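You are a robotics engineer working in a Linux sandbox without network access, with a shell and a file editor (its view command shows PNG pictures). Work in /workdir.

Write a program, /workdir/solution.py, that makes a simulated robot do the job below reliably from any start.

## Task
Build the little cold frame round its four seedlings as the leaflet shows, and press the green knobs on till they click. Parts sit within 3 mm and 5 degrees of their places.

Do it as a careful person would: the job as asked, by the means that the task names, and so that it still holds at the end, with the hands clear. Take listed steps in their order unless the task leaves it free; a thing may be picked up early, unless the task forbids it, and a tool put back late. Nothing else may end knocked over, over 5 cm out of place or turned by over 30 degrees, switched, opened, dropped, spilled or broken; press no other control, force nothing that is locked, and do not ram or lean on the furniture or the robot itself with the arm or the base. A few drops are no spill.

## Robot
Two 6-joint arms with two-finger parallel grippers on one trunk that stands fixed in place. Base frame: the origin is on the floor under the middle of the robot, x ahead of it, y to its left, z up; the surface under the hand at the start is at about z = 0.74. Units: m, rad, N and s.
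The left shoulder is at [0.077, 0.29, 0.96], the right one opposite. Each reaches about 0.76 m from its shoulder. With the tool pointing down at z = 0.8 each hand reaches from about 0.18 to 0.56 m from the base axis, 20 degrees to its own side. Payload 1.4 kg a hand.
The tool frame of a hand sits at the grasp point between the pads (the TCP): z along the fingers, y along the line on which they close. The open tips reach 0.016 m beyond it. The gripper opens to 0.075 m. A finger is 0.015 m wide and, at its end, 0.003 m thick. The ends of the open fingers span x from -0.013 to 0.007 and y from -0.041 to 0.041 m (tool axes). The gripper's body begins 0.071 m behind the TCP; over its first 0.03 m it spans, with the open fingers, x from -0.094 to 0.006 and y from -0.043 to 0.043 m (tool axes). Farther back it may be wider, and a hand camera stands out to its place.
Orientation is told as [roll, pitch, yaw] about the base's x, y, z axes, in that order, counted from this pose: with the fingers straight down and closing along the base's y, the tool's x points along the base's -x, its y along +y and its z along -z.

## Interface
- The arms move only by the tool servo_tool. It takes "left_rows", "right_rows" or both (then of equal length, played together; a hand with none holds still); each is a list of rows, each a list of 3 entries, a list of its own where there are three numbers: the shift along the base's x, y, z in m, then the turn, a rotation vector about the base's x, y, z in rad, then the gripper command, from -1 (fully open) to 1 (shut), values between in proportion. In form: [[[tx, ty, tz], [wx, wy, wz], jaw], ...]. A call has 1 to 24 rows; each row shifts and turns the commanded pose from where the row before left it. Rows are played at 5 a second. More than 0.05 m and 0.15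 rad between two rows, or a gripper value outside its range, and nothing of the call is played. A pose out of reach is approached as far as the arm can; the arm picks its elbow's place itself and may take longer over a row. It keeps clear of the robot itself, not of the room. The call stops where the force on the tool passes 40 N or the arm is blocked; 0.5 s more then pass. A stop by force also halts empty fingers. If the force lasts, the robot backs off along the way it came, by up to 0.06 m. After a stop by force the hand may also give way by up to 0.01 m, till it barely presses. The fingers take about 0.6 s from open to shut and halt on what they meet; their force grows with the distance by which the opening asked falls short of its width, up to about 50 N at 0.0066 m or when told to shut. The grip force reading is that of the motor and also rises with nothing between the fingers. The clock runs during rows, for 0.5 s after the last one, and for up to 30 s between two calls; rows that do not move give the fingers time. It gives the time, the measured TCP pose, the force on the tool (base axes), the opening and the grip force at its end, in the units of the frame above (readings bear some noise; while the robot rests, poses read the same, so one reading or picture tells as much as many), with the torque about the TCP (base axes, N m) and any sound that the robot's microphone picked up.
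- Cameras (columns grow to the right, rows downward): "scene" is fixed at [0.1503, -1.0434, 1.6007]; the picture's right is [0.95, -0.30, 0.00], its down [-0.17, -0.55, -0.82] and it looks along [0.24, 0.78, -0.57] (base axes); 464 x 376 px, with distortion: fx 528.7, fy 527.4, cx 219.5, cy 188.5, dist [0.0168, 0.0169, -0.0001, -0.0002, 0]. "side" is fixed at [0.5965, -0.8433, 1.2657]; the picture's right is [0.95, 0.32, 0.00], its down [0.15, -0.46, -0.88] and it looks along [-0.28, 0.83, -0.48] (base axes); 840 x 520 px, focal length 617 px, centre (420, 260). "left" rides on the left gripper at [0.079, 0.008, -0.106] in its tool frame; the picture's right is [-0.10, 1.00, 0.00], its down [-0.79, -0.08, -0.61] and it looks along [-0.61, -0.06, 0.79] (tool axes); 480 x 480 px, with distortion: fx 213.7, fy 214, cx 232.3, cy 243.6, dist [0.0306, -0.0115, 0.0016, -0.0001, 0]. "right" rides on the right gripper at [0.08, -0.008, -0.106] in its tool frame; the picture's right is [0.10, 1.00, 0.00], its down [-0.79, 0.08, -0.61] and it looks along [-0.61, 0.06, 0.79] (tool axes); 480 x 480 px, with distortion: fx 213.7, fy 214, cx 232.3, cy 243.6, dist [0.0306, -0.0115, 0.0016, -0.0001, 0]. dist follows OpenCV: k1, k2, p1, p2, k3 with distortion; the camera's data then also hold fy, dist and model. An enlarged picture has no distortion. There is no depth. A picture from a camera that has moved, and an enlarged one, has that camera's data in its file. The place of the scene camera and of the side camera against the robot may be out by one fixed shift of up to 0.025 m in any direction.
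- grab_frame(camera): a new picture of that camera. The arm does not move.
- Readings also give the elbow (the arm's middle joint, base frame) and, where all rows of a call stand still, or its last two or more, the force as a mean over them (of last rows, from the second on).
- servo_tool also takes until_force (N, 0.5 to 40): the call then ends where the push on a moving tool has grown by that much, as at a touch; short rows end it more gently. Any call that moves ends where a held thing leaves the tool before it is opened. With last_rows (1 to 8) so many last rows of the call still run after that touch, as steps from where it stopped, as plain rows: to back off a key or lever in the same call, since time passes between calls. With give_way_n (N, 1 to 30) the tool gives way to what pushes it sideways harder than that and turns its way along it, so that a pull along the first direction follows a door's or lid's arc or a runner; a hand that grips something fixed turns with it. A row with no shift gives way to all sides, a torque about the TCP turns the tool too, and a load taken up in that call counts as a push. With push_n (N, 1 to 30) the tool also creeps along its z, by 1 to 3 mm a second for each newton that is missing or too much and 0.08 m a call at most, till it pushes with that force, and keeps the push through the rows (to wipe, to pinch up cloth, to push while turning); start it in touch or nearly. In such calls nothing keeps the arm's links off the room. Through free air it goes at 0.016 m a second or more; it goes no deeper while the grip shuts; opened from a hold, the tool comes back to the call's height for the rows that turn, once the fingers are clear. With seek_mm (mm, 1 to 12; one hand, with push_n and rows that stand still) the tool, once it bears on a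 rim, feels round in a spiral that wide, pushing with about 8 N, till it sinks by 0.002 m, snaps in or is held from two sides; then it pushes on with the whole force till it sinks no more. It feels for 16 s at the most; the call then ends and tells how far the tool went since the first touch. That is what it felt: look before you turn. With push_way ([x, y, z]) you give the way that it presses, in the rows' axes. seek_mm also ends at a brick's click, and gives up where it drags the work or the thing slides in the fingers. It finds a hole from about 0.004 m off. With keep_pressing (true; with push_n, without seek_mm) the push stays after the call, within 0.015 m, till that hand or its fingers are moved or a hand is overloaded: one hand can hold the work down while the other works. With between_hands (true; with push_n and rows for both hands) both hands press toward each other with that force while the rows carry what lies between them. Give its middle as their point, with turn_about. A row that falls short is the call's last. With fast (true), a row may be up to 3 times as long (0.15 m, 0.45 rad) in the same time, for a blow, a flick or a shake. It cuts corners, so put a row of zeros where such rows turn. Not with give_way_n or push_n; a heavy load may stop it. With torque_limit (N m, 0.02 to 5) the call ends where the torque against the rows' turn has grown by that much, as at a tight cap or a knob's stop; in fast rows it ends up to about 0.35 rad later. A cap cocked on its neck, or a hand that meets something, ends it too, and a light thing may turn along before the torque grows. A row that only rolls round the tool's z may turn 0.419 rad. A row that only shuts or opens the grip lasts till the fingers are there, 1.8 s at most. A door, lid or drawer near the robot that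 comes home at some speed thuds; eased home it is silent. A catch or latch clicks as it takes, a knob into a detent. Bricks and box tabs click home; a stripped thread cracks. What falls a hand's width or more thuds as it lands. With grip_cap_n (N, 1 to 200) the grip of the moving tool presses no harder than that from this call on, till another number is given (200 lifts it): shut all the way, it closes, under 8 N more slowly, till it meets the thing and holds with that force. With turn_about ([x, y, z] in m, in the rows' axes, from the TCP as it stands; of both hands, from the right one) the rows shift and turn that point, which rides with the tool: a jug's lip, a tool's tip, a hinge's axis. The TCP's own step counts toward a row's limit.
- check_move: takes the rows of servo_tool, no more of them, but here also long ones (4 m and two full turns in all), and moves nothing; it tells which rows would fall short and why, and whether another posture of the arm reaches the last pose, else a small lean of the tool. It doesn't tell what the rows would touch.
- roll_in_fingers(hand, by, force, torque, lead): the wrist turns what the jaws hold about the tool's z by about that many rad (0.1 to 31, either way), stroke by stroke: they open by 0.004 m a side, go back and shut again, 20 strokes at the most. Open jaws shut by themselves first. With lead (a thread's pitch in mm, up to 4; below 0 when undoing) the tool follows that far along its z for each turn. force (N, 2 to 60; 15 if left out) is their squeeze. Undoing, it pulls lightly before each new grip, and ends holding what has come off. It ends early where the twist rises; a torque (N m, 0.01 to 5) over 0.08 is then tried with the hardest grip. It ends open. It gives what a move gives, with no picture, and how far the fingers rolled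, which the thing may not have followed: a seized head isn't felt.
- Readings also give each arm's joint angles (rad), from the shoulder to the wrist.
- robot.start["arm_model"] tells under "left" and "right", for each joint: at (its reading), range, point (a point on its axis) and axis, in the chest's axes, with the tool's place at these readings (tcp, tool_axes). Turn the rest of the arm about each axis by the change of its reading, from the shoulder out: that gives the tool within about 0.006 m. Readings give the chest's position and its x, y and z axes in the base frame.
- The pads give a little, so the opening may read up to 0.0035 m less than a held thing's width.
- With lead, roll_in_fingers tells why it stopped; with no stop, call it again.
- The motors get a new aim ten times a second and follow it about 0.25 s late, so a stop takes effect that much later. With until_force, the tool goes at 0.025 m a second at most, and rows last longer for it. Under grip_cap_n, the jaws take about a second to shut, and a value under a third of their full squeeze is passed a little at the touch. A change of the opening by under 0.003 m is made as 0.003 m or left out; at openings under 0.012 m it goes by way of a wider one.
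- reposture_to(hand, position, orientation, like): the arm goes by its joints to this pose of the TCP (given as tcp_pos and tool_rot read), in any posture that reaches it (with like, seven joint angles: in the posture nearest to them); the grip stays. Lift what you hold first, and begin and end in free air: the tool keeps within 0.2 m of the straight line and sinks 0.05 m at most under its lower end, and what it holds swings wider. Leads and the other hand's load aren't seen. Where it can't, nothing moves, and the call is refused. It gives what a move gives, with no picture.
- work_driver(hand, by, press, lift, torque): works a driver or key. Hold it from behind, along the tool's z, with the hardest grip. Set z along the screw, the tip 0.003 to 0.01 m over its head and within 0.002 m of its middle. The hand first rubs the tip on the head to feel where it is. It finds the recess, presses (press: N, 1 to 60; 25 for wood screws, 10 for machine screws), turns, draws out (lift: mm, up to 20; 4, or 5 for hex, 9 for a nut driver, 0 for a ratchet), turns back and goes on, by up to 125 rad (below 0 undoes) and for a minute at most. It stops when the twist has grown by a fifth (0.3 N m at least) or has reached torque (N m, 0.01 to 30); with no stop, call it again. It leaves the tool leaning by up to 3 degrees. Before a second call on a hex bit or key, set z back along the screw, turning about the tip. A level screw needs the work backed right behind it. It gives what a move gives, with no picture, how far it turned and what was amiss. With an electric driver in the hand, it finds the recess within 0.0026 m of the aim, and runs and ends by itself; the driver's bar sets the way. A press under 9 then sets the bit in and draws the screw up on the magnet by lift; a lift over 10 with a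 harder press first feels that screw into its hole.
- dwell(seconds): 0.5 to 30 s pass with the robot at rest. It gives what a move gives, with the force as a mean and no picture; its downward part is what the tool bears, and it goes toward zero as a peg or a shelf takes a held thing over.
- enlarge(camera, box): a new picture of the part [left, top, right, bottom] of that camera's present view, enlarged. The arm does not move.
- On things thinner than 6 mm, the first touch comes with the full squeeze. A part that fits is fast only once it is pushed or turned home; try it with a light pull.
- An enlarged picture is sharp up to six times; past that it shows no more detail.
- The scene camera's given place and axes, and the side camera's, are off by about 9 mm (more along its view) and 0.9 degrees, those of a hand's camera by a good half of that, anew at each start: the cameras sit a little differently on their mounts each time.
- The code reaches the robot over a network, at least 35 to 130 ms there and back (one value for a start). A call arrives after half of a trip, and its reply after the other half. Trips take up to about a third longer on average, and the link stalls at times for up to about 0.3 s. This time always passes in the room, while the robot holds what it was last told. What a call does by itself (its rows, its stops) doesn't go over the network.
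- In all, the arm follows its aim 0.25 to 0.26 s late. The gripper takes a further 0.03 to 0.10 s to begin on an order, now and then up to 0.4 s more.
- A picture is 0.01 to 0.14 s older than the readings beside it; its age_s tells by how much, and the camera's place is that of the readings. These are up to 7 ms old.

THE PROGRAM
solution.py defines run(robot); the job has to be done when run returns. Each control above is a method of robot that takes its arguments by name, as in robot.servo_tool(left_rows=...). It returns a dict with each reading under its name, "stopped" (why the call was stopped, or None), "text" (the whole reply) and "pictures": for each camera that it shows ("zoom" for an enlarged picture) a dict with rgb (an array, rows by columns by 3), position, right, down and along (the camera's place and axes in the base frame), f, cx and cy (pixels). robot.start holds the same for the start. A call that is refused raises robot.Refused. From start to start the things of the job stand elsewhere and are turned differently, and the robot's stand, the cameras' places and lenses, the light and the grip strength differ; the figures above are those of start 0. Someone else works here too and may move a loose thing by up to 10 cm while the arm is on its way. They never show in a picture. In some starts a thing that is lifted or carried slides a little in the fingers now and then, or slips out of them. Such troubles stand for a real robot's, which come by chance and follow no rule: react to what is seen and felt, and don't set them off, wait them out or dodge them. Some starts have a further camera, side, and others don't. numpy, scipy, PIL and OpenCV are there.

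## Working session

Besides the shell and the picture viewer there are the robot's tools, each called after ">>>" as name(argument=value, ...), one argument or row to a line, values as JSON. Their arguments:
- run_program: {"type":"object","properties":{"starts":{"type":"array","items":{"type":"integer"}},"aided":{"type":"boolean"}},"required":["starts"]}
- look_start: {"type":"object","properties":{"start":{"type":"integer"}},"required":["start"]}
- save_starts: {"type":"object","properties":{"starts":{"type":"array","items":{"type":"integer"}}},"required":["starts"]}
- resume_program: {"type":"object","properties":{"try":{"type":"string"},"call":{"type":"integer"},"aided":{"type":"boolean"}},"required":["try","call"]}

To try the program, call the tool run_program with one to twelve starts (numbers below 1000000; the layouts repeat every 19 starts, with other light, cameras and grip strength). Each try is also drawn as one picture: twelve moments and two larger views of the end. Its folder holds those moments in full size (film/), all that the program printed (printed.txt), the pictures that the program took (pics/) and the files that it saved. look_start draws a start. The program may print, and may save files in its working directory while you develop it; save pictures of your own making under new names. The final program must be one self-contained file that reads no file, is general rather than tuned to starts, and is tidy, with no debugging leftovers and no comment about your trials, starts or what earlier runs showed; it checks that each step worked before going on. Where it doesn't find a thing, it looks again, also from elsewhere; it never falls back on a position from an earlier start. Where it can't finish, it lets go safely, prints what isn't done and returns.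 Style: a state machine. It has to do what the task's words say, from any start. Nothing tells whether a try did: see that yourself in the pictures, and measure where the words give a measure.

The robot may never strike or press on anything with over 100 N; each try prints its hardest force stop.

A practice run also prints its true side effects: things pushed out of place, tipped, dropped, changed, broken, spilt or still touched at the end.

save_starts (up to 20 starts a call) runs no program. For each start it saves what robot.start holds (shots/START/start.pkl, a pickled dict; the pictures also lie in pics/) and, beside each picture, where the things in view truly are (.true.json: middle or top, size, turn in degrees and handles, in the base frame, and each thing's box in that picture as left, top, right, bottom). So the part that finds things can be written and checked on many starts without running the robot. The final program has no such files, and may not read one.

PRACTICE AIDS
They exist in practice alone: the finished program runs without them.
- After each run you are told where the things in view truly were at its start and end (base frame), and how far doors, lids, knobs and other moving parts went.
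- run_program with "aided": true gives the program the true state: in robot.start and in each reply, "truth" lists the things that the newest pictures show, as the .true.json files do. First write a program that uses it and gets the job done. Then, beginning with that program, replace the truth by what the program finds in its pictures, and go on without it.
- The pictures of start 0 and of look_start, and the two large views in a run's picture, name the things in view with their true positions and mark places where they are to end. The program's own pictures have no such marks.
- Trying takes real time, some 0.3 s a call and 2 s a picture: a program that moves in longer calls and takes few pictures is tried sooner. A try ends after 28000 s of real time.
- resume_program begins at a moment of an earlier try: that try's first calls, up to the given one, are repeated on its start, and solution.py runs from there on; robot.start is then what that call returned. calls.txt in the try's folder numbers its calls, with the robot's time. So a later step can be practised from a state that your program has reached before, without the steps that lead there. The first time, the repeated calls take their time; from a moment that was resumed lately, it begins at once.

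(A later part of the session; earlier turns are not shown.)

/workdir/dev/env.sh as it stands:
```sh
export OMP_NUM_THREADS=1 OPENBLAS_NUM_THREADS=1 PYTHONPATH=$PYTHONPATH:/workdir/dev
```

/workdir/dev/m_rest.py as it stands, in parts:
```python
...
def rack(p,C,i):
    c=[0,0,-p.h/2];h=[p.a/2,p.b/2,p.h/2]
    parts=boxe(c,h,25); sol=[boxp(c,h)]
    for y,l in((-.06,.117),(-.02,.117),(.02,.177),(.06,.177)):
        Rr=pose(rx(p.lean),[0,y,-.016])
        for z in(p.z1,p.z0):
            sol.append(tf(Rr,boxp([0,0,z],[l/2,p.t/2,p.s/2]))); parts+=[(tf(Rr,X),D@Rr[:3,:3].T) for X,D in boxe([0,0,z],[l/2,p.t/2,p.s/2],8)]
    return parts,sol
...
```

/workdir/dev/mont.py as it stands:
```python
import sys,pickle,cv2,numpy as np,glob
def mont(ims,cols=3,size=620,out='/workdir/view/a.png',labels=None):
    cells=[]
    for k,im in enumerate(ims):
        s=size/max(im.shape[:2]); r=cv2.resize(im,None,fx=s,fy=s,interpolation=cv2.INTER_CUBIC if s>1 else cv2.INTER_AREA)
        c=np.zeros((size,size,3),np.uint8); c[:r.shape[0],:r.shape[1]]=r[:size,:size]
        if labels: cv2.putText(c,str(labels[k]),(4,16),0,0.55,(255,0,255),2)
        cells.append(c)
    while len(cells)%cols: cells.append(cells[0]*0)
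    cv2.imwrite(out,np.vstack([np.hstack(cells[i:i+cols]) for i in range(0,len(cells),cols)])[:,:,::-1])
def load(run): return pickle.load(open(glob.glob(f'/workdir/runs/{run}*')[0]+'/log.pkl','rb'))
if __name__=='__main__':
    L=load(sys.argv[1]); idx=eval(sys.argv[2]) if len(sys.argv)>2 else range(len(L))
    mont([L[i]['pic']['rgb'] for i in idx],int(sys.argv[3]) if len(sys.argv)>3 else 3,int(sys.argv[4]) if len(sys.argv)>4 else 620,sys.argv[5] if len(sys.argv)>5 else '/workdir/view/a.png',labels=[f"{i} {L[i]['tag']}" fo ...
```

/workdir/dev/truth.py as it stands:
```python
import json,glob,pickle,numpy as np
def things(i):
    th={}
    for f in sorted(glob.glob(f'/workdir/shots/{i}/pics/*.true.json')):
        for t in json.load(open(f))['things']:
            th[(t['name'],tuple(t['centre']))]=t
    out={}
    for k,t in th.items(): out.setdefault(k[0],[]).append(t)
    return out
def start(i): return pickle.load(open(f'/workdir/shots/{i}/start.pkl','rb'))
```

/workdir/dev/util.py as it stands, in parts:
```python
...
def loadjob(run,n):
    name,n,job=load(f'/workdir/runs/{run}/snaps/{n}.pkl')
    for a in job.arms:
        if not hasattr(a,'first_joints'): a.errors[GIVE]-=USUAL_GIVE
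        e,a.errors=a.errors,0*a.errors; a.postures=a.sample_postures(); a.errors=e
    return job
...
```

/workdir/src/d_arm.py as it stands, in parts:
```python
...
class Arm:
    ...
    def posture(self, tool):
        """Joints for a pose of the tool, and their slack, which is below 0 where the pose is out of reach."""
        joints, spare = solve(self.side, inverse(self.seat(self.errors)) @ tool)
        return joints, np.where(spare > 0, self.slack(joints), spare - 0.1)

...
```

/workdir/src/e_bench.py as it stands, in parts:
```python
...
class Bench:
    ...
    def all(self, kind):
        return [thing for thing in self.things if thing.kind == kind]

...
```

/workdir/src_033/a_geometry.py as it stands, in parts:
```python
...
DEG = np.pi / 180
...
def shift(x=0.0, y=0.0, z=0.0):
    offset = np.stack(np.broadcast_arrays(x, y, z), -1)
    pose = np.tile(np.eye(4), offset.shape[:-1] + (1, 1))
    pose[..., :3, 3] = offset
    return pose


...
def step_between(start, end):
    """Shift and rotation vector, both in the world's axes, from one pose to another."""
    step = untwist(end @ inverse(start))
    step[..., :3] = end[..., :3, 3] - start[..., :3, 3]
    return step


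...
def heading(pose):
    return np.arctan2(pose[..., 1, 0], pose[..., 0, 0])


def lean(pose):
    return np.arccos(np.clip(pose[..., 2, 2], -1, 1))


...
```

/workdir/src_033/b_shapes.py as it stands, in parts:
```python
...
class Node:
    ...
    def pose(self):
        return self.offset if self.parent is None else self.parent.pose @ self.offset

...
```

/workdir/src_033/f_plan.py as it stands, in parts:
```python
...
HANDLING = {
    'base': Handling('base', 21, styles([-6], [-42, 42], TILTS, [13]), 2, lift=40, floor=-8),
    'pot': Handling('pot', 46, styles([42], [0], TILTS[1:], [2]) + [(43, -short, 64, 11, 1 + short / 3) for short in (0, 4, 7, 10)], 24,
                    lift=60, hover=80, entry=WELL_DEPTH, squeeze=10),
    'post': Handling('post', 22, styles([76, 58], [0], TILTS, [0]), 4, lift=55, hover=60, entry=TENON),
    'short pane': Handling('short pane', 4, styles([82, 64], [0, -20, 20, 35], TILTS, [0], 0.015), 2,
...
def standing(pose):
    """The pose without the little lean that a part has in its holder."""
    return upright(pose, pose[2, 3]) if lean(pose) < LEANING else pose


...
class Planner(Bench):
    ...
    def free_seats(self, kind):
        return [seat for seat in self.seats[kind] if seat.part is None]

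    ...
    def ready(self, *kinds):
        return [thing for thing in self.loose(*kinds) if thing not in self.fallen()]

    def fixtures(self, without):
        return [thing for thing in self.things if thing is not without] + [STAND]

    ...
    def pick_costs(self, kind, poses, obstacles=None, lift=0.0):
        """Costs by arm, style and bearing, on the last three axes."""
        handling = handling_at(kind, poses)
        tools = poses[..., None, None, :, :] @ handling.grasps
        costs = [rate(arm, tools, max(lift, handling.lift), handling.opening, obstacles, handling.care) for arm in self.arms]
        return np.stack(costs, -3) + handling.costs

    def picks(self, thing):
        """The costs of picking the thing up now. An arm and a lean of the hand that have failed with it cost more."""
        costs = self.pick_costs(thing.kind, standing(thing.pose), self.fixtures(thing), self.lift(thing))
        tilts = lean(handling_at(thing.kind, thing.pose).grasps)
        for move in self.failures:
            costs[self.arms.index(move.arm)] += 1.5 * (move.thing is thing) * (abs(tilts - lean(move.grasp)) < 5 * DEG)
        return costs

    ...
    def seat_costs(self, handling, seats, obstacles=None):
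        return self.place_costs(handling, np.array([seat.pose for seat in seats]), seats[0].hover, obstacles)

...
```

>>> run_program(
  starts=[47,48,49,50,51,52,53,54],
)

```text
start 47: the program ran to its end; ended at 998 s after 755 calls; force stops 0; side effects: none; picture: runs/034_start47/film.png
truly, at the start (base frame, m): frame base middle [0.459, 0.136, 0.751], turned -89.0 degrees; potted seedling middle [0.618, 0.076, 0.776], turned 178.0 degrees; potted seedling middle [0.741, -0.093, 0.776], turned -166.0 degrees; potted seedling middle [0.471, -0.355, 0.776], turned -17.0 degrees; potted seedling middle [0.441, -0.262, 0.776], turned -74.0 degrees; corner post middle [0.546, -0.071, 0.814], turned 177.0 degrees; corner post middle [0.543, -0.127, 0.814], turned 87.0 degrees; corner post middle [0.54, -0.183, 0.814], turned 177.0 degrees; corner post middle [0.537, -0.239, 0.814], turned 87.0 degrees; short pane middle [0.478, 0.379, 0.791], turned -89.0 degrees; short pane middle [0.518, 0.379, 0.791], turned -89.0 degrees; long pane middle [0.558, 0.38, 0.791], turned -89.0 degrees; long pane middle [0.598, 0.38, 0.791], turned -89.0 degrees; top frame middle [0.343, 0.401, 0.748], turned -99.0 degrees; frame lid middle [0.345, -0.07, 0.755], turned -99.0 degrees; frame lid middle [0.322, -0.183, 0.755], turned -82.0 degrees
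truly, at the end (base frame, m): frame base middle [0.459, 0.136, 0.751], turned -89.0 degrees; potted seedling middle [0.488, 0.178, 0.788], turned 134.0 degrees; potted seedling middle [0.428, 0.177, 0.788], turned 135.0 degrees; potted seedling middle [0.431, 0.094, 0.788], turned 28.0 degrees; potted seedling middle [0.489, 0.095, 0.788], turned -57.0 degrees; corner post middle [0.523, 0.232, 0.814], turned -179.0 degrees; corner post middle [0.526, 0.042, 0.814], turned 91.0 degrees; corner post middle [0.608, 0.033, 0.751], turned -1.0 degrees; corner post middle [0.396, 0.04, 0.814], turned 1.0 degrees; short pane middle [0.478, 0.379, 0.791], turned -89.0 degrees; short pane middle [0.518, 0.379, 0.791], turned -89.0 degrees; long pane middle [0.558, 0.38, 0.791], turned -89.0 degrees; long pane middle [0.598, 0.38, 0.791], turned -89.0 degrees; top frame middle [0.343, 0.401, 0.748], turned -99.0 degrees; frame lid middle [0.345, -0.07, 0.755], turned -99.0 degrees; frame lid middle [0.322, -0.183, 0.755], turned -82.0 degrees
181 insert trouble: the pot is not where it should be
192 verify trouble: the pot is not where it should be
359 carry trouble: the right arm was stopped on its way: test: the held thing left the tool
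530 choose trouble: no grasp gets the fallen post up
562 choose trouble: no grasp gets the fallen post up
594 choose trouble: no grasp gets the fallen post up
626 choose trouble: no grasp gets the fallen post up
658 choose trouble: no grasp gets the fallen post up
690 choose trouble: no grasp gets the fallen post up
722 choose trouble: no grasp gets the fallen post up
754 choose trouble: no grasp gets the fallen post up
Stopped, since no grasp gets the fallen post up. Not done: 1 x post, 2 x short pane, 2 x long pane, 1 x frame, 4 x knob, 2 x lid.
done {'pot': 4, 'post': 3, 'short pane': 0, 'long pane': 0, 'frame': 0, 'knob': 0, 'lid': 0} real 1142 cpu 194

start 48: the program ran to its end; ended at 1160 s after 855 calls; force stops 0; side effects: none; picture: runs/034_start48/film.png
truly, at the start (base frame, m): frame base middle [0.456, 0.16, 0.751], turned 82.0 degrees; potted seedling middle [0.404, -0.264, 0.776], turned -26.0 degrees; potted seedling middle [0.564, -0.281, 0.776], turned 167.0 degrees; potted seedling middle [0.31, -0.348, 0.776], turned 0.0 degrees; potted seedling middle [0.305, -0.219, 0.776], turned -28.0 degrees; corner post middle [0.559, -0.009, 0.814], turned -178.0 degrees; corner post middle [0.561, -0.065, 0.814], turned 92.0 degrees; corner post middle [0.563, -0.121, 0.814], turned -178.0 degrees; corner post middle [0.564, -0.177, 0.814], turned 92.0 degrees; short pane middle [0.502, 0.417, 0.791], turned -82.0 degrees; short pane middle [0.541, 0.423, 0.791], turned -82.0 degrees; long pane middle [0.581, 0.429, 0.791], turned -82.0 degrees; long pane middle [0.621, 0.435, 0.791], turned -82.0 degrees; top frame middle [0.357, 0.461, 0.748], turned 76.0 degrees; frame lid middle [0.347, -0.035, 0.755], turned -92.0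 degrees; frame lid middle [0.391, -0.128, 0.755], turned -84.0 degrees
truly, at the end (base frame, m): frame base middle [0.445, 0.162, 0.751], turned 88.0 degrees; potted seedling middle [0.475, 0.119, 0.788], turned 77.0 degrees; potted seedling middle [0.414, 0.122, 0.788], turned -150.0 degrees; potted seedling middle [0.417, 0.206, 0.788], turned -2.0 degrees; potted seedling middle [0.477, 0.202, 0.788], turned -59.0 degrees; corner post middle [0.513, 0.254, 0.814], turned 178.0 degrees; corner post middle [0.506, 0.064, 0.814], turned 88.0 degrees; corner post middle [0.66, 0.086, 0.751], turned -3.0 degrees; corner post middle [0.377, 0.069, 0.814], turned -2.0 degrees; short pane middle [0.497, 0.416, 0.791], turned -79.0 degrees; short pane middle [0.539, 0.424, 0.791], turned -79.0 degrees; long pane middle [0.578, 0.432, 0.791], turned -79.0 degrees; long pane middle [0.617, 0.439, 0.791], turned -79.0 degrees; top frame middle [0.357, 0.461, 0.748], turned 76.0 degrees; frame lid middle [0.347, -0.035, 0.755], turned -92.0 degrees; frame lid middle [0.391, -0.128, 0.755], turned -84.0 degrees
110 grasp trouble: the knob is not where it should be
315 carry trouble: the right arm was stopped on its way: test: the held thing left the tool
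372 survey trouble: a post is not to be found
431 survey trouble: a post is not to be found
495 grasp trouble: the post is not where it should be
689 choose trouble: no grasp gets the fallen post up
723 choose trouble: no grasp gets the fallen post up
755 choose trouble: no grasp gets the fallen post up
788 choose trouble: no grasp gets the fallen post up
821 choose trouble: no grasp gets the fallen post up
854 choose trouble: no grasp gets the fallen post up
Stopped, since no grasp gets the fallen post up. Not done: 1 x post, 2 x short pane, 2 x long pane, 1 x frame, 4 x knob, 2 x lid.
done {'pot': 4, 'post': 3, 'short pane': 0, 'long pane': 0, 'frame': 0, 'knob': 0, 'lid': 0} real 1353 cpu 258

start 49: the program ran to its end; ended at 1018 s after 735 calls; force stops 0; side effects: none; picture: runs/034_start49/film.png
truly, at the start (base frame, m): frame base middle [0.402, 0.148, 0.751], turned 2.0 degrees; potted seedling middle [0.49, 0.009, 0.776], turned -110.0 degrees; potted seedling middle [0.748, -0.264, 0.776], turned -77.0 degrees; potted seedling middle [0.467, -0.395, 0.776], turned -51.0 degrees; potted seedling middle [0.282, -0.283, 0.776], turned 165.0 degrees; corner post middle [0.487, -0.09, 0.814], turned -172.0 degrees; corner post middle [0.495, -0.146, 0.814], turned 98.0 degrees; corner post middle [0.502, -0.201, 0.814], turned -172.0 degrees; corner post middle [0.51, -0.256, 0.814], turned 98.0 degrees; short pane middle [0.491, 0.4, 0.791], turned -101.0 degrees; short pane middle [0.53, 0.392, 0.791], turned -101.0 degrees; long pane middle [0.569, 0.385, 0.791], turned -101.0 degrees; long pane middle [0.609, 0.377, 0.791], turned -101.0 degrees; top frame middle [0.35, 0.399, 0.748], turned -84.0 degrees; frame lid middle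 [0.386, -0.276, 0.755], turned 93.0 degrees; frame lid middle [0.34, -0.122, 0.755], turned -72.0 degrees
truly, at the end (base frame, m): frame base middle [0.402, 0.148, 0.751], turned 2.0 degrees; potted seedling middle [0.444, 0.178, 0.788], turned -110.0 degrees; potted seedling middle [0.445, 0.121, 0.788], turned 14.0 degrees; potted seedling middle [0.362, 0.116, 0.788], turned 28.0 degrees; potted seedling middle [0.358, 0.177, 0.788], turned -58.0 degrees; corner post middle [0.495, 0.216, 0.814], turned -178.0 degrees; corner post middle [0.499, 0.086, 0.814], turned 92.0 degrees; corner post middle [0.304, 0.21, 0.814], turned -88.0 degrees; corner post middle [0.309, 0.079, 0.814], turned 2.0 degrees; short pane middle [0.496, 0.152, 0.807], turned 92.0 degrees; short pane middle [0.307, 0.145, 0.807], turned 92.0 degrees; long pane middle [0.399, 0.213, 0.807], turned -178.0 degrees; long pane middle [0.404, 0.083, 0.807], turned -178.0 degrees; top frame middle [0.402, 0.148, 0.862], turned -178.0 degrees; frame lid middle [0.386, -0.276, 0.755], turned 93.0 degrees; frame lid middle [0.34, -0.122, 0.755], turned -72.0 degrees
612 carry trouble: the left arm was stopped on its way: test: the held thing left the tool
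684 carry trouble: the left arm was stopped on its way: test: the held thing left the tool
729 carry trouble: the knob can not be brought to its place as it is held
Stopped, since the knob can not be brought to its place as it is held. Not done: 4 x knob, 2 x lid.
done {'pot': 4, 'post': 4, 'short pane': 2, 'long pane': 2, 'frame': 1, 'knob': 0, 'lid': 0} real 1392 cpu 241

start 50: the program ran to its end; ended at 1616 s after 1343 calls; force stops 0; side effects: none; picture: runs/034_start50/film.png
truly, at the start (base frame, m): frame base middle [0.448, 0.042, 0.751], turned -2.0 degrees; potted seedling middle [0.63, -0.011, 0.776], turned 107.0 degrees; potted seedling middle [0.452, -0.379, 0.776], turned -97.0 degrees; potted seedling middle [0.533, -0.456, 0.776], turned -111.0 degrees; potted seedling middle [0.373, -0.46, 0.776], turned -58.0 degrees; corner post middle [0.511, -0.139, 0.814], turned -150.0 degrees; corner post middle [0.54, -0.188, 0.814], turned 120.0 degrees; corner post middle [0.568, -0.236, 0.814], turned -150.0 degrees; corner post middle [0.596, -0.284, 0.814], turned 120.0 degrees; short pane middle [0.51, 0.319, 0.791], turned -93.0 degrees; short pane middle [0.55, 0.317, 0.791], turned -93.0 degrees; long pane middle [0.59, 0.315, 0.791], turned -93.0 degrees; long pane middle [0.63, 0.312, 0.791], turned -93.0 degrees; top frame middle [0.372, 0.338, 0.748], turned -89.0 degrees; frame lid middle [0.344, -0.178, 0.755], turned -73.0 degrees; frame lid middle [0.345, -0.297, 0.755], turned -83.0 degrees
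truly, at the end (base frame, m): frame base middle [0.436, 0.039, 0.751], turned 5.0 degrees; potted seedling middle [0.393, 0.066, 0.788], turned 83.0 degrees; potted seedling middle [0.474, 0.073, 0.788], turned -76.0 degrees; potted seedling middle [0.397, 0.006, 0.788], turned -60.0 degrees; potted seedling middle [0.481, 0.014, 0.788], turned 8.0 degrees; corner post middle [0.525, 0.113, 0.814], turned -175.0 degrees; corner post middle [0.347, -0.034, 0.814], turned 5.0 degrees; corner post middle [0.411, 0.156, 0.763], turned 4.0 degrees; corner post middle [0.537, -0.017, 0.814], turned 95.0 degrees; short pane middle [0.51, 0.319, 0.791], turned -93.0 degrees; short pane middle [0.55, 0.317, 0.791], turned -93.0 degrees; long pane middle [0.59, 0.315, 0.791], turned -93.0 degrees; long pane middle [0.63, 0.312, 0.791], turned -93.0 degrees; top frame middle [0.372, 0.338, 0.748], turned -89.0 degrees; frame lid middle [0.344, -0.178, 0.755], turned -73.0 degrees; frame lid middle [0.345, -0.297, 0.755], turned -83.0 degrees
40 wake trouble: the arms are not calibrated
360 carry trouble: the right arm was stopped on its way: test: the held thing left the tool
474 insert trouble: the left arm finds no place to look from
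529 grasp trouble: the grooves of a post face another way than they seemed to
906 insert trouble: the left arm finds no place to look from
1016 insert trouble: the left arm finds no place to look from
1142 insert trouble: the left arm finds no place to look from
1202 carry trouble: the post is not where it should be
1278 choose trouble: no grasp gets the fallen post up
1310 choose trouble: no grasp gets the fallen post up
1342 choose trouble: no grasp gets the fallen post up
Stopped, since no grasp gets the fallen post up. Not done: 1 x post, 2 x short pane, 2 x long pane, 1 x frame, 4 x knob, 2 x lid.
done {'pot': 4, 'post': 3, 'short pane': 0, 'long pane': 0, 'frame': 0, 'knob': 0, 'lid': 0} real 2041 cpu 369

start 51: the program ran to its end; ended at 1225 s after 1002 calls; force stops 0; side effects: none; picture: runs/034_start51/film.png
truly, at the start (base frame, m): frame base middle [0.49, 0.07, 0.751], turned -90.0 degrees; potted seedling middle [0.643, 0.119, 0.776], turned -116.0 degrees; potted seedling middle [0.513, -0.332, 0.776], turned 133.0 degrees; potted seedling middle [0.5, -0.095, 0.776], turned 61.0 degrees; potted seedling middle [0.412, -0.395, 0.776], turned 104.0 degrees; corner post middle [0.599, -0.12, 0.814], turned -175.0 degrees; corner post middle [0.604, -0.176, 0.814], turned 95.0 degrees; corner post middle [0.609, -0.232, 0.814], turned -175.0 degrees; corner post middle [0.614, -0.288, 0.814], turned 95.0 degrees; short pane middle [0.544, 0.353, 0.791], turned -82.0 degrees; short pane middle [0.584, 0.359, 0.791], turned -82.0 degrees; long pane middle [0.623, 0.364, 0.791], turned -82.0 degrees; long pane middle [0.663, 0.37, 0.791], turned -82.0 degrees; top frame middle [0.409, 0.366, 0.748], turned -91.0 degrees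; frame lid middle [0.359, -0.125, 0.755], turned -82.0 degrees; frame lid middle [0.383, -0.25, 0.755], turned -142.0 degrees
truly, at the end (base frame, m): frame base middle [0.469, 0.071, 0.751], turned -82.0 degrees; potted seedling middle [0.493, 0.117, 0.788], turned 177.0 degrees; potted seedling middle [0.444, 0.024, 0.788], turned 141.0 degrees; potted seedling middle [0.433, 0.108, 0.788], turned 99.0 degrees; potted seedling middle [0.506, 0.034, 0.788], turned -157.0 degrees; corner post middle [0.52, 0.175, 0.814], turned -172.0 degrees; corner post middle [0.418, -0.033, 0.814], turned 8.0 degrees; corner post middle [0.391, 0.156, 0.814], turned -82.0 degrees; corner post middle [0.547, -0.014, 0.814], turned 97.0 degrees; short pane middle [0.482, -0.024, 0.807], turned 8.0 degrees; short pane middle [0.456, 0.166, 0.807], turned 8.0 degrees; long pane middle [0.534, 0.08, 0.807], turned -82.0 degrees; long pane middle [0.638, 0.401, 0.791], turned -58.0 degrees; top frame middle [0.409, 0.366, 0.748], turned -91.0 degrees; frame lid middle [0.359, -0.125, 0.755], turned -82.0 degrees; frame lid middle [0.383, -0.25, 0.755], turned -142.0 degrees
693 choose trouble: no grasp gets a long pane to its place
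717 choose trouble: no grasp gets a long pane to its place
745 choose trouble: no grasp gets a long pane to its place
777 choose trouble: no grasp gets a long pane to its place
809 choose trouble: no grasp gets a long pane to its place
841 choose trouble: no grasp gets a long pane to its place
873 choose trouble: no grasp gets a long pane to its place
905 choose trouble: no grasp gets a long pane to its place
937 choose trouble: no grasp gets a long pane to its place
969 choose trouble: no grasp gets a long pane to its place
1001 choose trouble: no grasp gets a long pane to its place
Stopped, since no grasp gets a long pane to its place. Not done: 1 x long pane, 1 x frame, 4 x knob, 2 x lid.
done {'pot': 4, 'post': 4, 'short pane': 2, 'long pane': 1, 'frame': 0, 'knob': 0, 'lid': 0} real 1577 cpu 237

start 52: the program ran to its end; ended at 945 s after 722 calls; force stops 0; side effects: none; picture: runs/034_start52/film.png
truly, at the start (base frame, m): frame base middle [0.446, 0.173, 0.751], turned -88.0 degrees; potted seedling middle [0.678, -0.044, 0.776], turned 73.0 degrees; potted seedling middle [0.602, 0.117, 0.776], turned 134.0 degrees; potted seedling middle [0.297, -0.264, 0.776], turned 179.0 degrees; potted seedling middle [0.466, -0.242, 0.776], turned 81.0 degrees; corner post middle [0.531, 0.007, 0.814], turned 179.0 degrees; corner post middle [0.53, -0.049, 0.814], turned 89.0 degrees; corner post middle [0.529, -0.105, 0.814], turned 179.0 degrees; corner post middle [0.529, -0.161, 0.814], turned 89.0 degrees; short pane middle [0.484, 0.454, 0.791], turned -90.0 degrees; short pane middle [0.524, 0.455, 0.791], turned -90.0 degrees; long pane middle [0.564, 0.455, 0.791], turned -90.0 degrees; long pane middle [0.604, 0.455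, 0.791], turned -90.0 degrees; top frame middle [0.348, 0.449, 0.748], turned -92.0 degrees; frame lid middle [0.386, -0.017, 0.755], turned -100.0 degrees; frame lid middle [0.304, -0.141, 0.755], turned 97.0 degrees
truly, at the end (base frame, m): frame base middle [0.446, 0.173, 0.751], turned -88.0 degrees; potted seedling middle [0.478, 0.133, 0.788], turned 121.0 degrees; potted seedling middle [0.415, 0.213, 0.788], turned -149.0 degrees; potted seedling middle [0.476, 0.215, 0.788], turned -87.0 degrees; potted seedling middle [0.419, 0.131, 0.788], turned 143.0 degrees; corner post middle [0.378, 0.266, 0.814], turned -88.0 degrees; corner post middle [0.515, 0.08, 0.814], turned 92.0 degrees; corner post middle [0.508, 0.27, 0.814], turned -178.0 degrees; corner post middle [0.469, 0.014, 0.759], turned -173.0 degrees; short pane middle [0.484, 0.454, 0.791], turned -90.0 degrees; short pane middle [0.524, 0.455, 0.791], turned -90.0 degrees; long pane middle [0.564, 0.455, 0.791], turned -90.0 degrees; long pane middle [0.604, 0.455, 0.791], turned -90.0 degrees; top frame middle [0.348, 0.449, 0.748], turned -92.0 degrees; frame lid middle [0.386, -0.017, 0.755], turned -100.0 degrees; frame lid middle [0.304, -0.141, 0.755], turned 97.0 degrees
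396 carry trouble: the right arm was stopped on its way: test: the held thing left the tool
437 choose trouble: no grasp gets the fallen post up
465 choose trouble: no grasp gets the fallen post up
497 choose trouble: no grasp gets the fallen post up
529 choose trouble: no grasp gets the fallen post up
561 choose trouble: no grasp gets the fallen post up
593 choose trouble: no grasp gets the fallen post up
625 choose trouble: no grasp gets the fallen post up
657 choose trouble: no grasp gets the fallen post up
689 choose trouble: no grasp gets the fallen post up
721 choose trouble: no grasp gets the fallen post up
Stopped, since no grasp gets the fallen post up. Not done: 1 x post, 2 x short pane, 2 x long pane, 1 x frame, 4 x knob, 2 x lid.
done {'pot': 4, 'post': 3, 'short pane': 0, 'long pane': 0, 'frame': 0, 'knob': 0, 'lid': 0} real 1055 cpu 161

start 53: the program ran to its end; ended at 1622 s after 1138 calls; force stops 0; side effects: none; picture: runs/034_start53/film.png
truly, at the start (base frame, m): frame base middle [0.434, 0.161, 0.751], turned -83.0 degrees; potted seedling middle [0.752, -0.027, 0.776], turned -171.0 degrees; potted seedling middle [0.453, -0.103, 0.776], turned -23.0 degrees; potted seedling middle [0.427, -0.193, 0.776], turned -155.0 degrees; potted seedling middle [0.391, -0.326, 0.776], turned 97.0 degrees; corner post middle [0.543, -0.02, 0.814], turned 175.0 degrees; corner post middle [0.538, -0.076, 0.814], turned 85.0 degrees; corner post middle [0.534, -0.132, 0.814], turned 175.0 degrees; corner post middle [0.529, -0.187, 0.814], turned 85.0 degrees; short pane middle [0.496, 0.446, 0.791], turned -81.0 degrees; short pane middle [0.536, 0.452, 0.791], turned -81.0 degrees; long pane middle [0.575, 0.459, 0.791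], turned -81.0 degrees; long pane middle [0.615, 0.465, 0.791], turned -81.0 degrees; top frame middle [0.355, 0.484, 0.748], turned -93.0 degrees; frame lid middle [0.317, -0.03, 0.755], turned -91.0 degrees; frame lid middle [0.302, -0.171, 0.755], turned -82.0 degrees
truly, at the end (base frame, m): frame base middle [0.434, 0.161, 0.751], turned -83.0 degrees; potted seedling middle [0.4, 0.199, 0.788], turned -33.0 degrees; potted seedling middle [0.459, 0.205, 0.788], turned -62.0 degrees; potted seedling middle [0.409, 0.114, 0.788], turned -89.0 degrees; potted seedling middle [0.47, 0.122, 0.788], turned 89.0 degrees; corner post middle [0.487, 0.263, 0.814], turned -173.0 degrees; corner post middle [0.51, 0.075, 0.814], turned 97.0 degrees; corner post middle [0.358, 0.247, 0.814], turned -83.0 degrees; corner post middle [0.38, 0.058, 0.814], turned 7.0 degrees; short pane middle [0.445, 0.067, 0.807], turned -173.0 degrees; short pane middle [0.422, 0.256, 0.807], turned -173.0 degrees; long pane middle [0.499, 0.169, 0.807], turned 97.0 degrees; long pane middle [0.369, 0.153, 0.807], turned 97.0 degrees; top frame middle [0.434, 0.161, 0.862], turned -83.0 degrees; frame lid middle [0.439, 0.116, 0.88], turned -83.0 degrees; frame lid middle [0.429, 0.205, 0.88], turned -83.0 degrees
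562 carry trouble: the left arm was stopped on its way: test: the held thing left the tool
633 carry trouble: the left arm was stopped on its way: test: the held thing left the tool
821 carry trouble: the left arm was stopped on its way: test: the held thing left the tool
990 carry trouble: the left arm was stopped on its way: test: the held thing left the tool
done {'pot': 4, 'post': 4, 'short pane': 2, 'long pane': 2, 'frame': 1, 'knob': 4, 'lid': 2} real 2105 cpu 396

start 54: the program ran to its end; ended at 1404 s after 1034 calls; force stops 0; side effects: none; picture: runs/034_start54/film.png
truly, at the start (base frame, m): frame base middle [0.429, 0.036, 0.751], turned -177.0 degrees; potted seedling middle [0.402, -0.134, 0.776], turned -78.0 degrees; potted seedling middle [0.371, -0.323, 0.776], turned -18.0 degrees; potted seedling middle [0.369, -0.226, 0.776], turned 72.0 degrees; potted seedling middle [0.259, -0.411, 0.776], turned 162.0 degrees; corner post middle [0.514, -0.116, 0.814], turned 179.0 degrees; corner post middle [0.513, -0.172, 0.814], turned 89.0 degrees; corner post middle [0.512, -0.228, 0.814], turned 179.0 degrees; corner post middle [0.511, -0.284, 0.814], turned 89.0 degrees; short pane middle [0.432, 0.255, 0.791], turned -92.0 degrees; short pane middle [0.472, 0.254, 0.791], turned -92.0 degrees; long pane middle [0.511, 0.252, 0.791], turned -92.0 degrees; long pane middle [0.551, 0.251, 0.791], turned -92.0 degrees; top frame middle [0.309, 0.309, 0.748], turned -88.0 degrees; frame lid middle [0.268, -0.123, 0.755], turned 84.0 degrees; frame lid middle [0.268, -0.228, 0.755], turned -96.0 degrees
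truly, at the end (base frame, m): frame base middle [0.429, 0.036, 0.751], turned -177.0 degrees; potted seedling middle [0.387, 0.004, 0.788], turned 0.0 degrees; potted seedling middle [0.386, 0.063, 0.788], turned -29.0 degrees; potted seedling middle [0.471, 0.01, 0.788], turned 72.0 degrees; potted seedling middle [0.469, 0.069, 0.788], turned -45.0 degrees; corner post middle [0.52, 0.107, 0.814], turned -176.0 degrees; corner post middle [0.337, -0.034, 0.814], turned 3.0 degrees; corner post middle [0.33, 0.096, 0.814], turned -86.0 degrees; corner post middle [0.527, -0.024, 0.814], turned 95.0 degrees; short pane middle [0.523, 0.042, 0.807], turned -87.0 degrees; short pane middle [0.334, 0.03, 0.807], turned -87.0 degrees; long pane middle [0.433, -0.029, 0.807], turned 3.0 degrees; long pane middle [0.426, 0.101, 0.807], turned 3.0 degrees; top frame middle [0.429, 0.036, 0.862], turned -177.0 degrees; frame lid middle [0.385, 0.034, 0.88], turned 3.0 degrees; frame lid middle [0.474, 0.038, 0.88], turned 3.0 degrees
661 insert trouble: the knob is not where it should be
775 insert trouble: the knob is not where it should be
837 grasp trouble: the lid is not where it should be
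887 carry trouble: the left arm was stopped on its way: test: the held thing left the tool
961 grasp trouble: the lid is not where it should be
done {'pot': 4, 'post': 4, 'short pane': 2, 'long pane': 2, 'frame': 1, 'knob': 4, 'lid': 2} real 2007 cpu 379
```

```bash
cd /workdir/dev; . ./env.sh; grep -E "STATE (grasp|slide)|TROUBLE" ../runs/034_start51/trace.txt | sed -n 1,26p | cut -c1-130; cat a3.py; cat > t1.py <<'E'
from util import *
job=loadjob('034_start51',693); a,b=job.arms
t,=job.ready('long pane'); s,=job.free_seats('long pane'); rack,=job.all('pane rack')
print(t.pose[:3,3],heading(t.pose)/DEG,job.shifts[rack],step_between(job.homes[rack],rack.pose)*[1000,1000,1000,57,57,57],a.errors*1000)
H=HANDLING['long pane']
P=job.pick_costs('long pane',standing(t.pose)); print(np.isfinite(P).sum(),np.isfinite(job.picks(t)).sum(),np.isfinite(job.seat_costs(H,[s],job.fixtures(t))).sum())
J,sl=a.posture(shift(z=np.array([0,.04]))[:,None,None]@standing(t.pose)@H.grasps); sl=sl.min(0)
for k in np.argsort(-sl.ravel())[:5]:
    i,j=np.unravel_index(k,sl.shape); print(sl[i,j],J[:,i,j].round(2).tolist(),H.grasps[i,j,:3,3]*1000,180-lean(H.grasps[i,j])/DEG)
E
python t1.py
```

```text
  62  103.6 STATE grasp left base [488.13  68.97 762.  ] to [458.  69. 762.] tilt 20
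  70  118.6 STATE slide
  74  122.8 STATE grasp right pot [ 411.19 -397.38  740.  ] to [502.  33. 752.] tilt 30
 100  165.2 STATE grasp right pot [499.63 -96.67 740.  ] to [432. 107. 752.] tilt 30
 126  196.5 STATE grasp right pot [ 513.03 -333.48  740.  ] to [443.  24. 752.] tilt 20
 158  231.8 STATE grasp left pot [642.21 118.   740.  ] to [491. 115. 752.] tilt 40
 194  277.9 STATE grasp right post [ 604.3  -179.01  762.05] to [416. -32. 762.] tilt 40
 237  317.7 STATE grasp right post [416.88 -33.49 762.5 ] to [417. -34. 762.] tilt 20
 262  343.8 STATE grasp right post [ 613.13 -289.82  762.05] to [390. 155. 762.] tilt 50
 329  399.9 STATE grasp left post [390.34 155.49 762.82] to [545. -15. 762.] tilt 40
 366  439.1 STATE grasp right post [ 597.45 -123.09  762.12] to [520. 173. 762.] tilt 60
 496  544.5 STATE grasp right post [ 607.36 -232.1   762.08] to [390. 155. 762.] tilt 40
 564  607.5 STATE grasp left short pane [541.56 353.34 745.73] to [536. 329. 746.] tilt 20
 577  630.1 STATE slide
 582  636.1 STATE grasp left short pane [536.24 332.99 746.4 ] to [481. -23. 762.] tilt 40
 626  693.9 STATE grasp left short pane [567.34 358.81 746.45] to [454. 164. 762.] tilt 20
 660  743.1 STATE grasp left long pane [601.93 379.27 746.39] to [532.  80. 762.] tilt 40
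 693  799.6 TROUBLE no grasp gets a long pane to its place
 717  840.5 TROUBLE no grasp gets a long pane to its place
 745  880.9 TROUBLE no grasp gets a long pane to its place
 777  924.0 TROUBLE no grasp gets a long pane to its place
 809  966.8 TROUBLE no grasp gets a long pane to its place
 841 1009.0 TROUBLE no grasp gets a long pane to its place
 873 1051.8 TROUBLE no grasp gets a long pane to its place
 905 1093.2 TROUBLE no grasp gets a long pane to its place
 937 1136.0 TROUBLE no grasp gets a long pane to its place
from util import *
import sys
# offline plan of the whole job from the survey of a real run
for run in sys.argv[1:]:
    fs=sorted(glob.glob(f'/workdir/runs/{run}/snaps/*.pkl'),key=lambda p:int(os.path.basename(p)[:-4]))
    name,n,b=load(fs[2]); fresh=Job(type('R',(),dict(start=truth.start(0))))
    for k,v in vars(fresh).items(): b.__dict__.setdefault(k,v)
    b.lay_out_seats(); out=[]; t0=time.time(); last=None
    for _ in range(40):
        kind=next((k for k in b.seats if b.free_seats(k)),None)
        if not kind: break
        if kind!=last: out.append('|'+kind[:4]); last=kind
        try:
            m=b.plan_slide(kind)
            if m:
                t=m.thing.parent or m.thing; D=m.seat.pose@inverse(standing(m.thing.pose)); st=step_between(t.pose,D@t.pose); b.shifts[t]+=1
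                out.append('[%s %.0f %.0f %.0f]'%(t.kind[:4],st[0]*1e3,st[1]*1e3,st[5]/DEG)); t.offset=stepped(t.pose,st*.87); continue
            m=b.plan_clearing() or b.plan_move(kind)
        except Trouble as e: out.append('FAIL'); break
        H=HANDLING[m.thing.kind]; tool=standing(m.thing.pose)@m.grasp
        c=rate(m.arm,tool[None],H.lift,H.width+.016,b.fixtures(m.thing))[0]
        angles=np.array(H.turns)*2*np.pi/H.grasps.shape[1]; cs=rate(m.arm,m.seat.pose@turn('z',angles)@m.grasp,m.seat.hover,H.width+.006,b.fixtures(m.thing))
        final=m.seat in b.seats[kind]
        out.append('%s%s%.0f%s'%('' if final else 'RELAY' if m.thing.kind==kind else 'CLEAR',m.arm.name[0],180-lean(tool)/DEG,':%.1f/%.1f'%(c,cs.min()) if max(c,cs.min())>2 else ''))
        m.thing.parent,m.thing.offset=m.seat.parent,m.seat.offset
        if final: m.seat.part=m.thing
    print(run[4:],' '.join(out),'%.0fs'%(time.time()-t0),flush=True)
[0.64 0.4  0.75] -58.37052635026268 1 [-16.27   6.84   0.66   0.     0.    23.56] [ 3.58 -1.37  4.23 41.3  15.83 -1.71 -1.41 -0.18 -4.12 27.92 -5.08  7.51 -0.28 -2.28  1.75  1.31  8.84 -1.92 -2.16  0.48 -7.85]
0 0 70
-0.1234170195587592 [[-0.34, 1.4, 0.24, 1.33, 0.89, -1.29], [-0.34, 1.33, 0.24, 1.41, 0.89, -1.29]] [-26.53   0.    80.71] 40.0
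-0.12654845543478346 [[-0.29, 1.4, 0.24, 1.3, 0.9, -1.24], [-0.29, 1.33, 0.24, 1.37, 0.9, -1.24]] [-1.53  0.   80.71] 40.0
-0.13005850377295317 [[-0.29, 1.41, 0.24, 1.35, 1.07, -1.27], [-0.29, 1.34, 0.24, 1.42, 1.07, -1.27]] [-26.73   0.    63.  ] 30.0
-0.13454684862082125 [[-0.29, 1.38, 0.24, 1.38, 1.07, -1.27], [-0.29, 1.31, 0.24, 1.45, 1.07, -1.27]] [-26.73   0.    81.  ] 30.0
-0.13632316577034756 [[-0.28, 1.4, 0.24, 1.41, 1.24, -1.28], [-0.28, 1.33, 0.24, 1.48, 1.24, -1.28]] [-51.88   0.    63.32] 19.99999999999997
```

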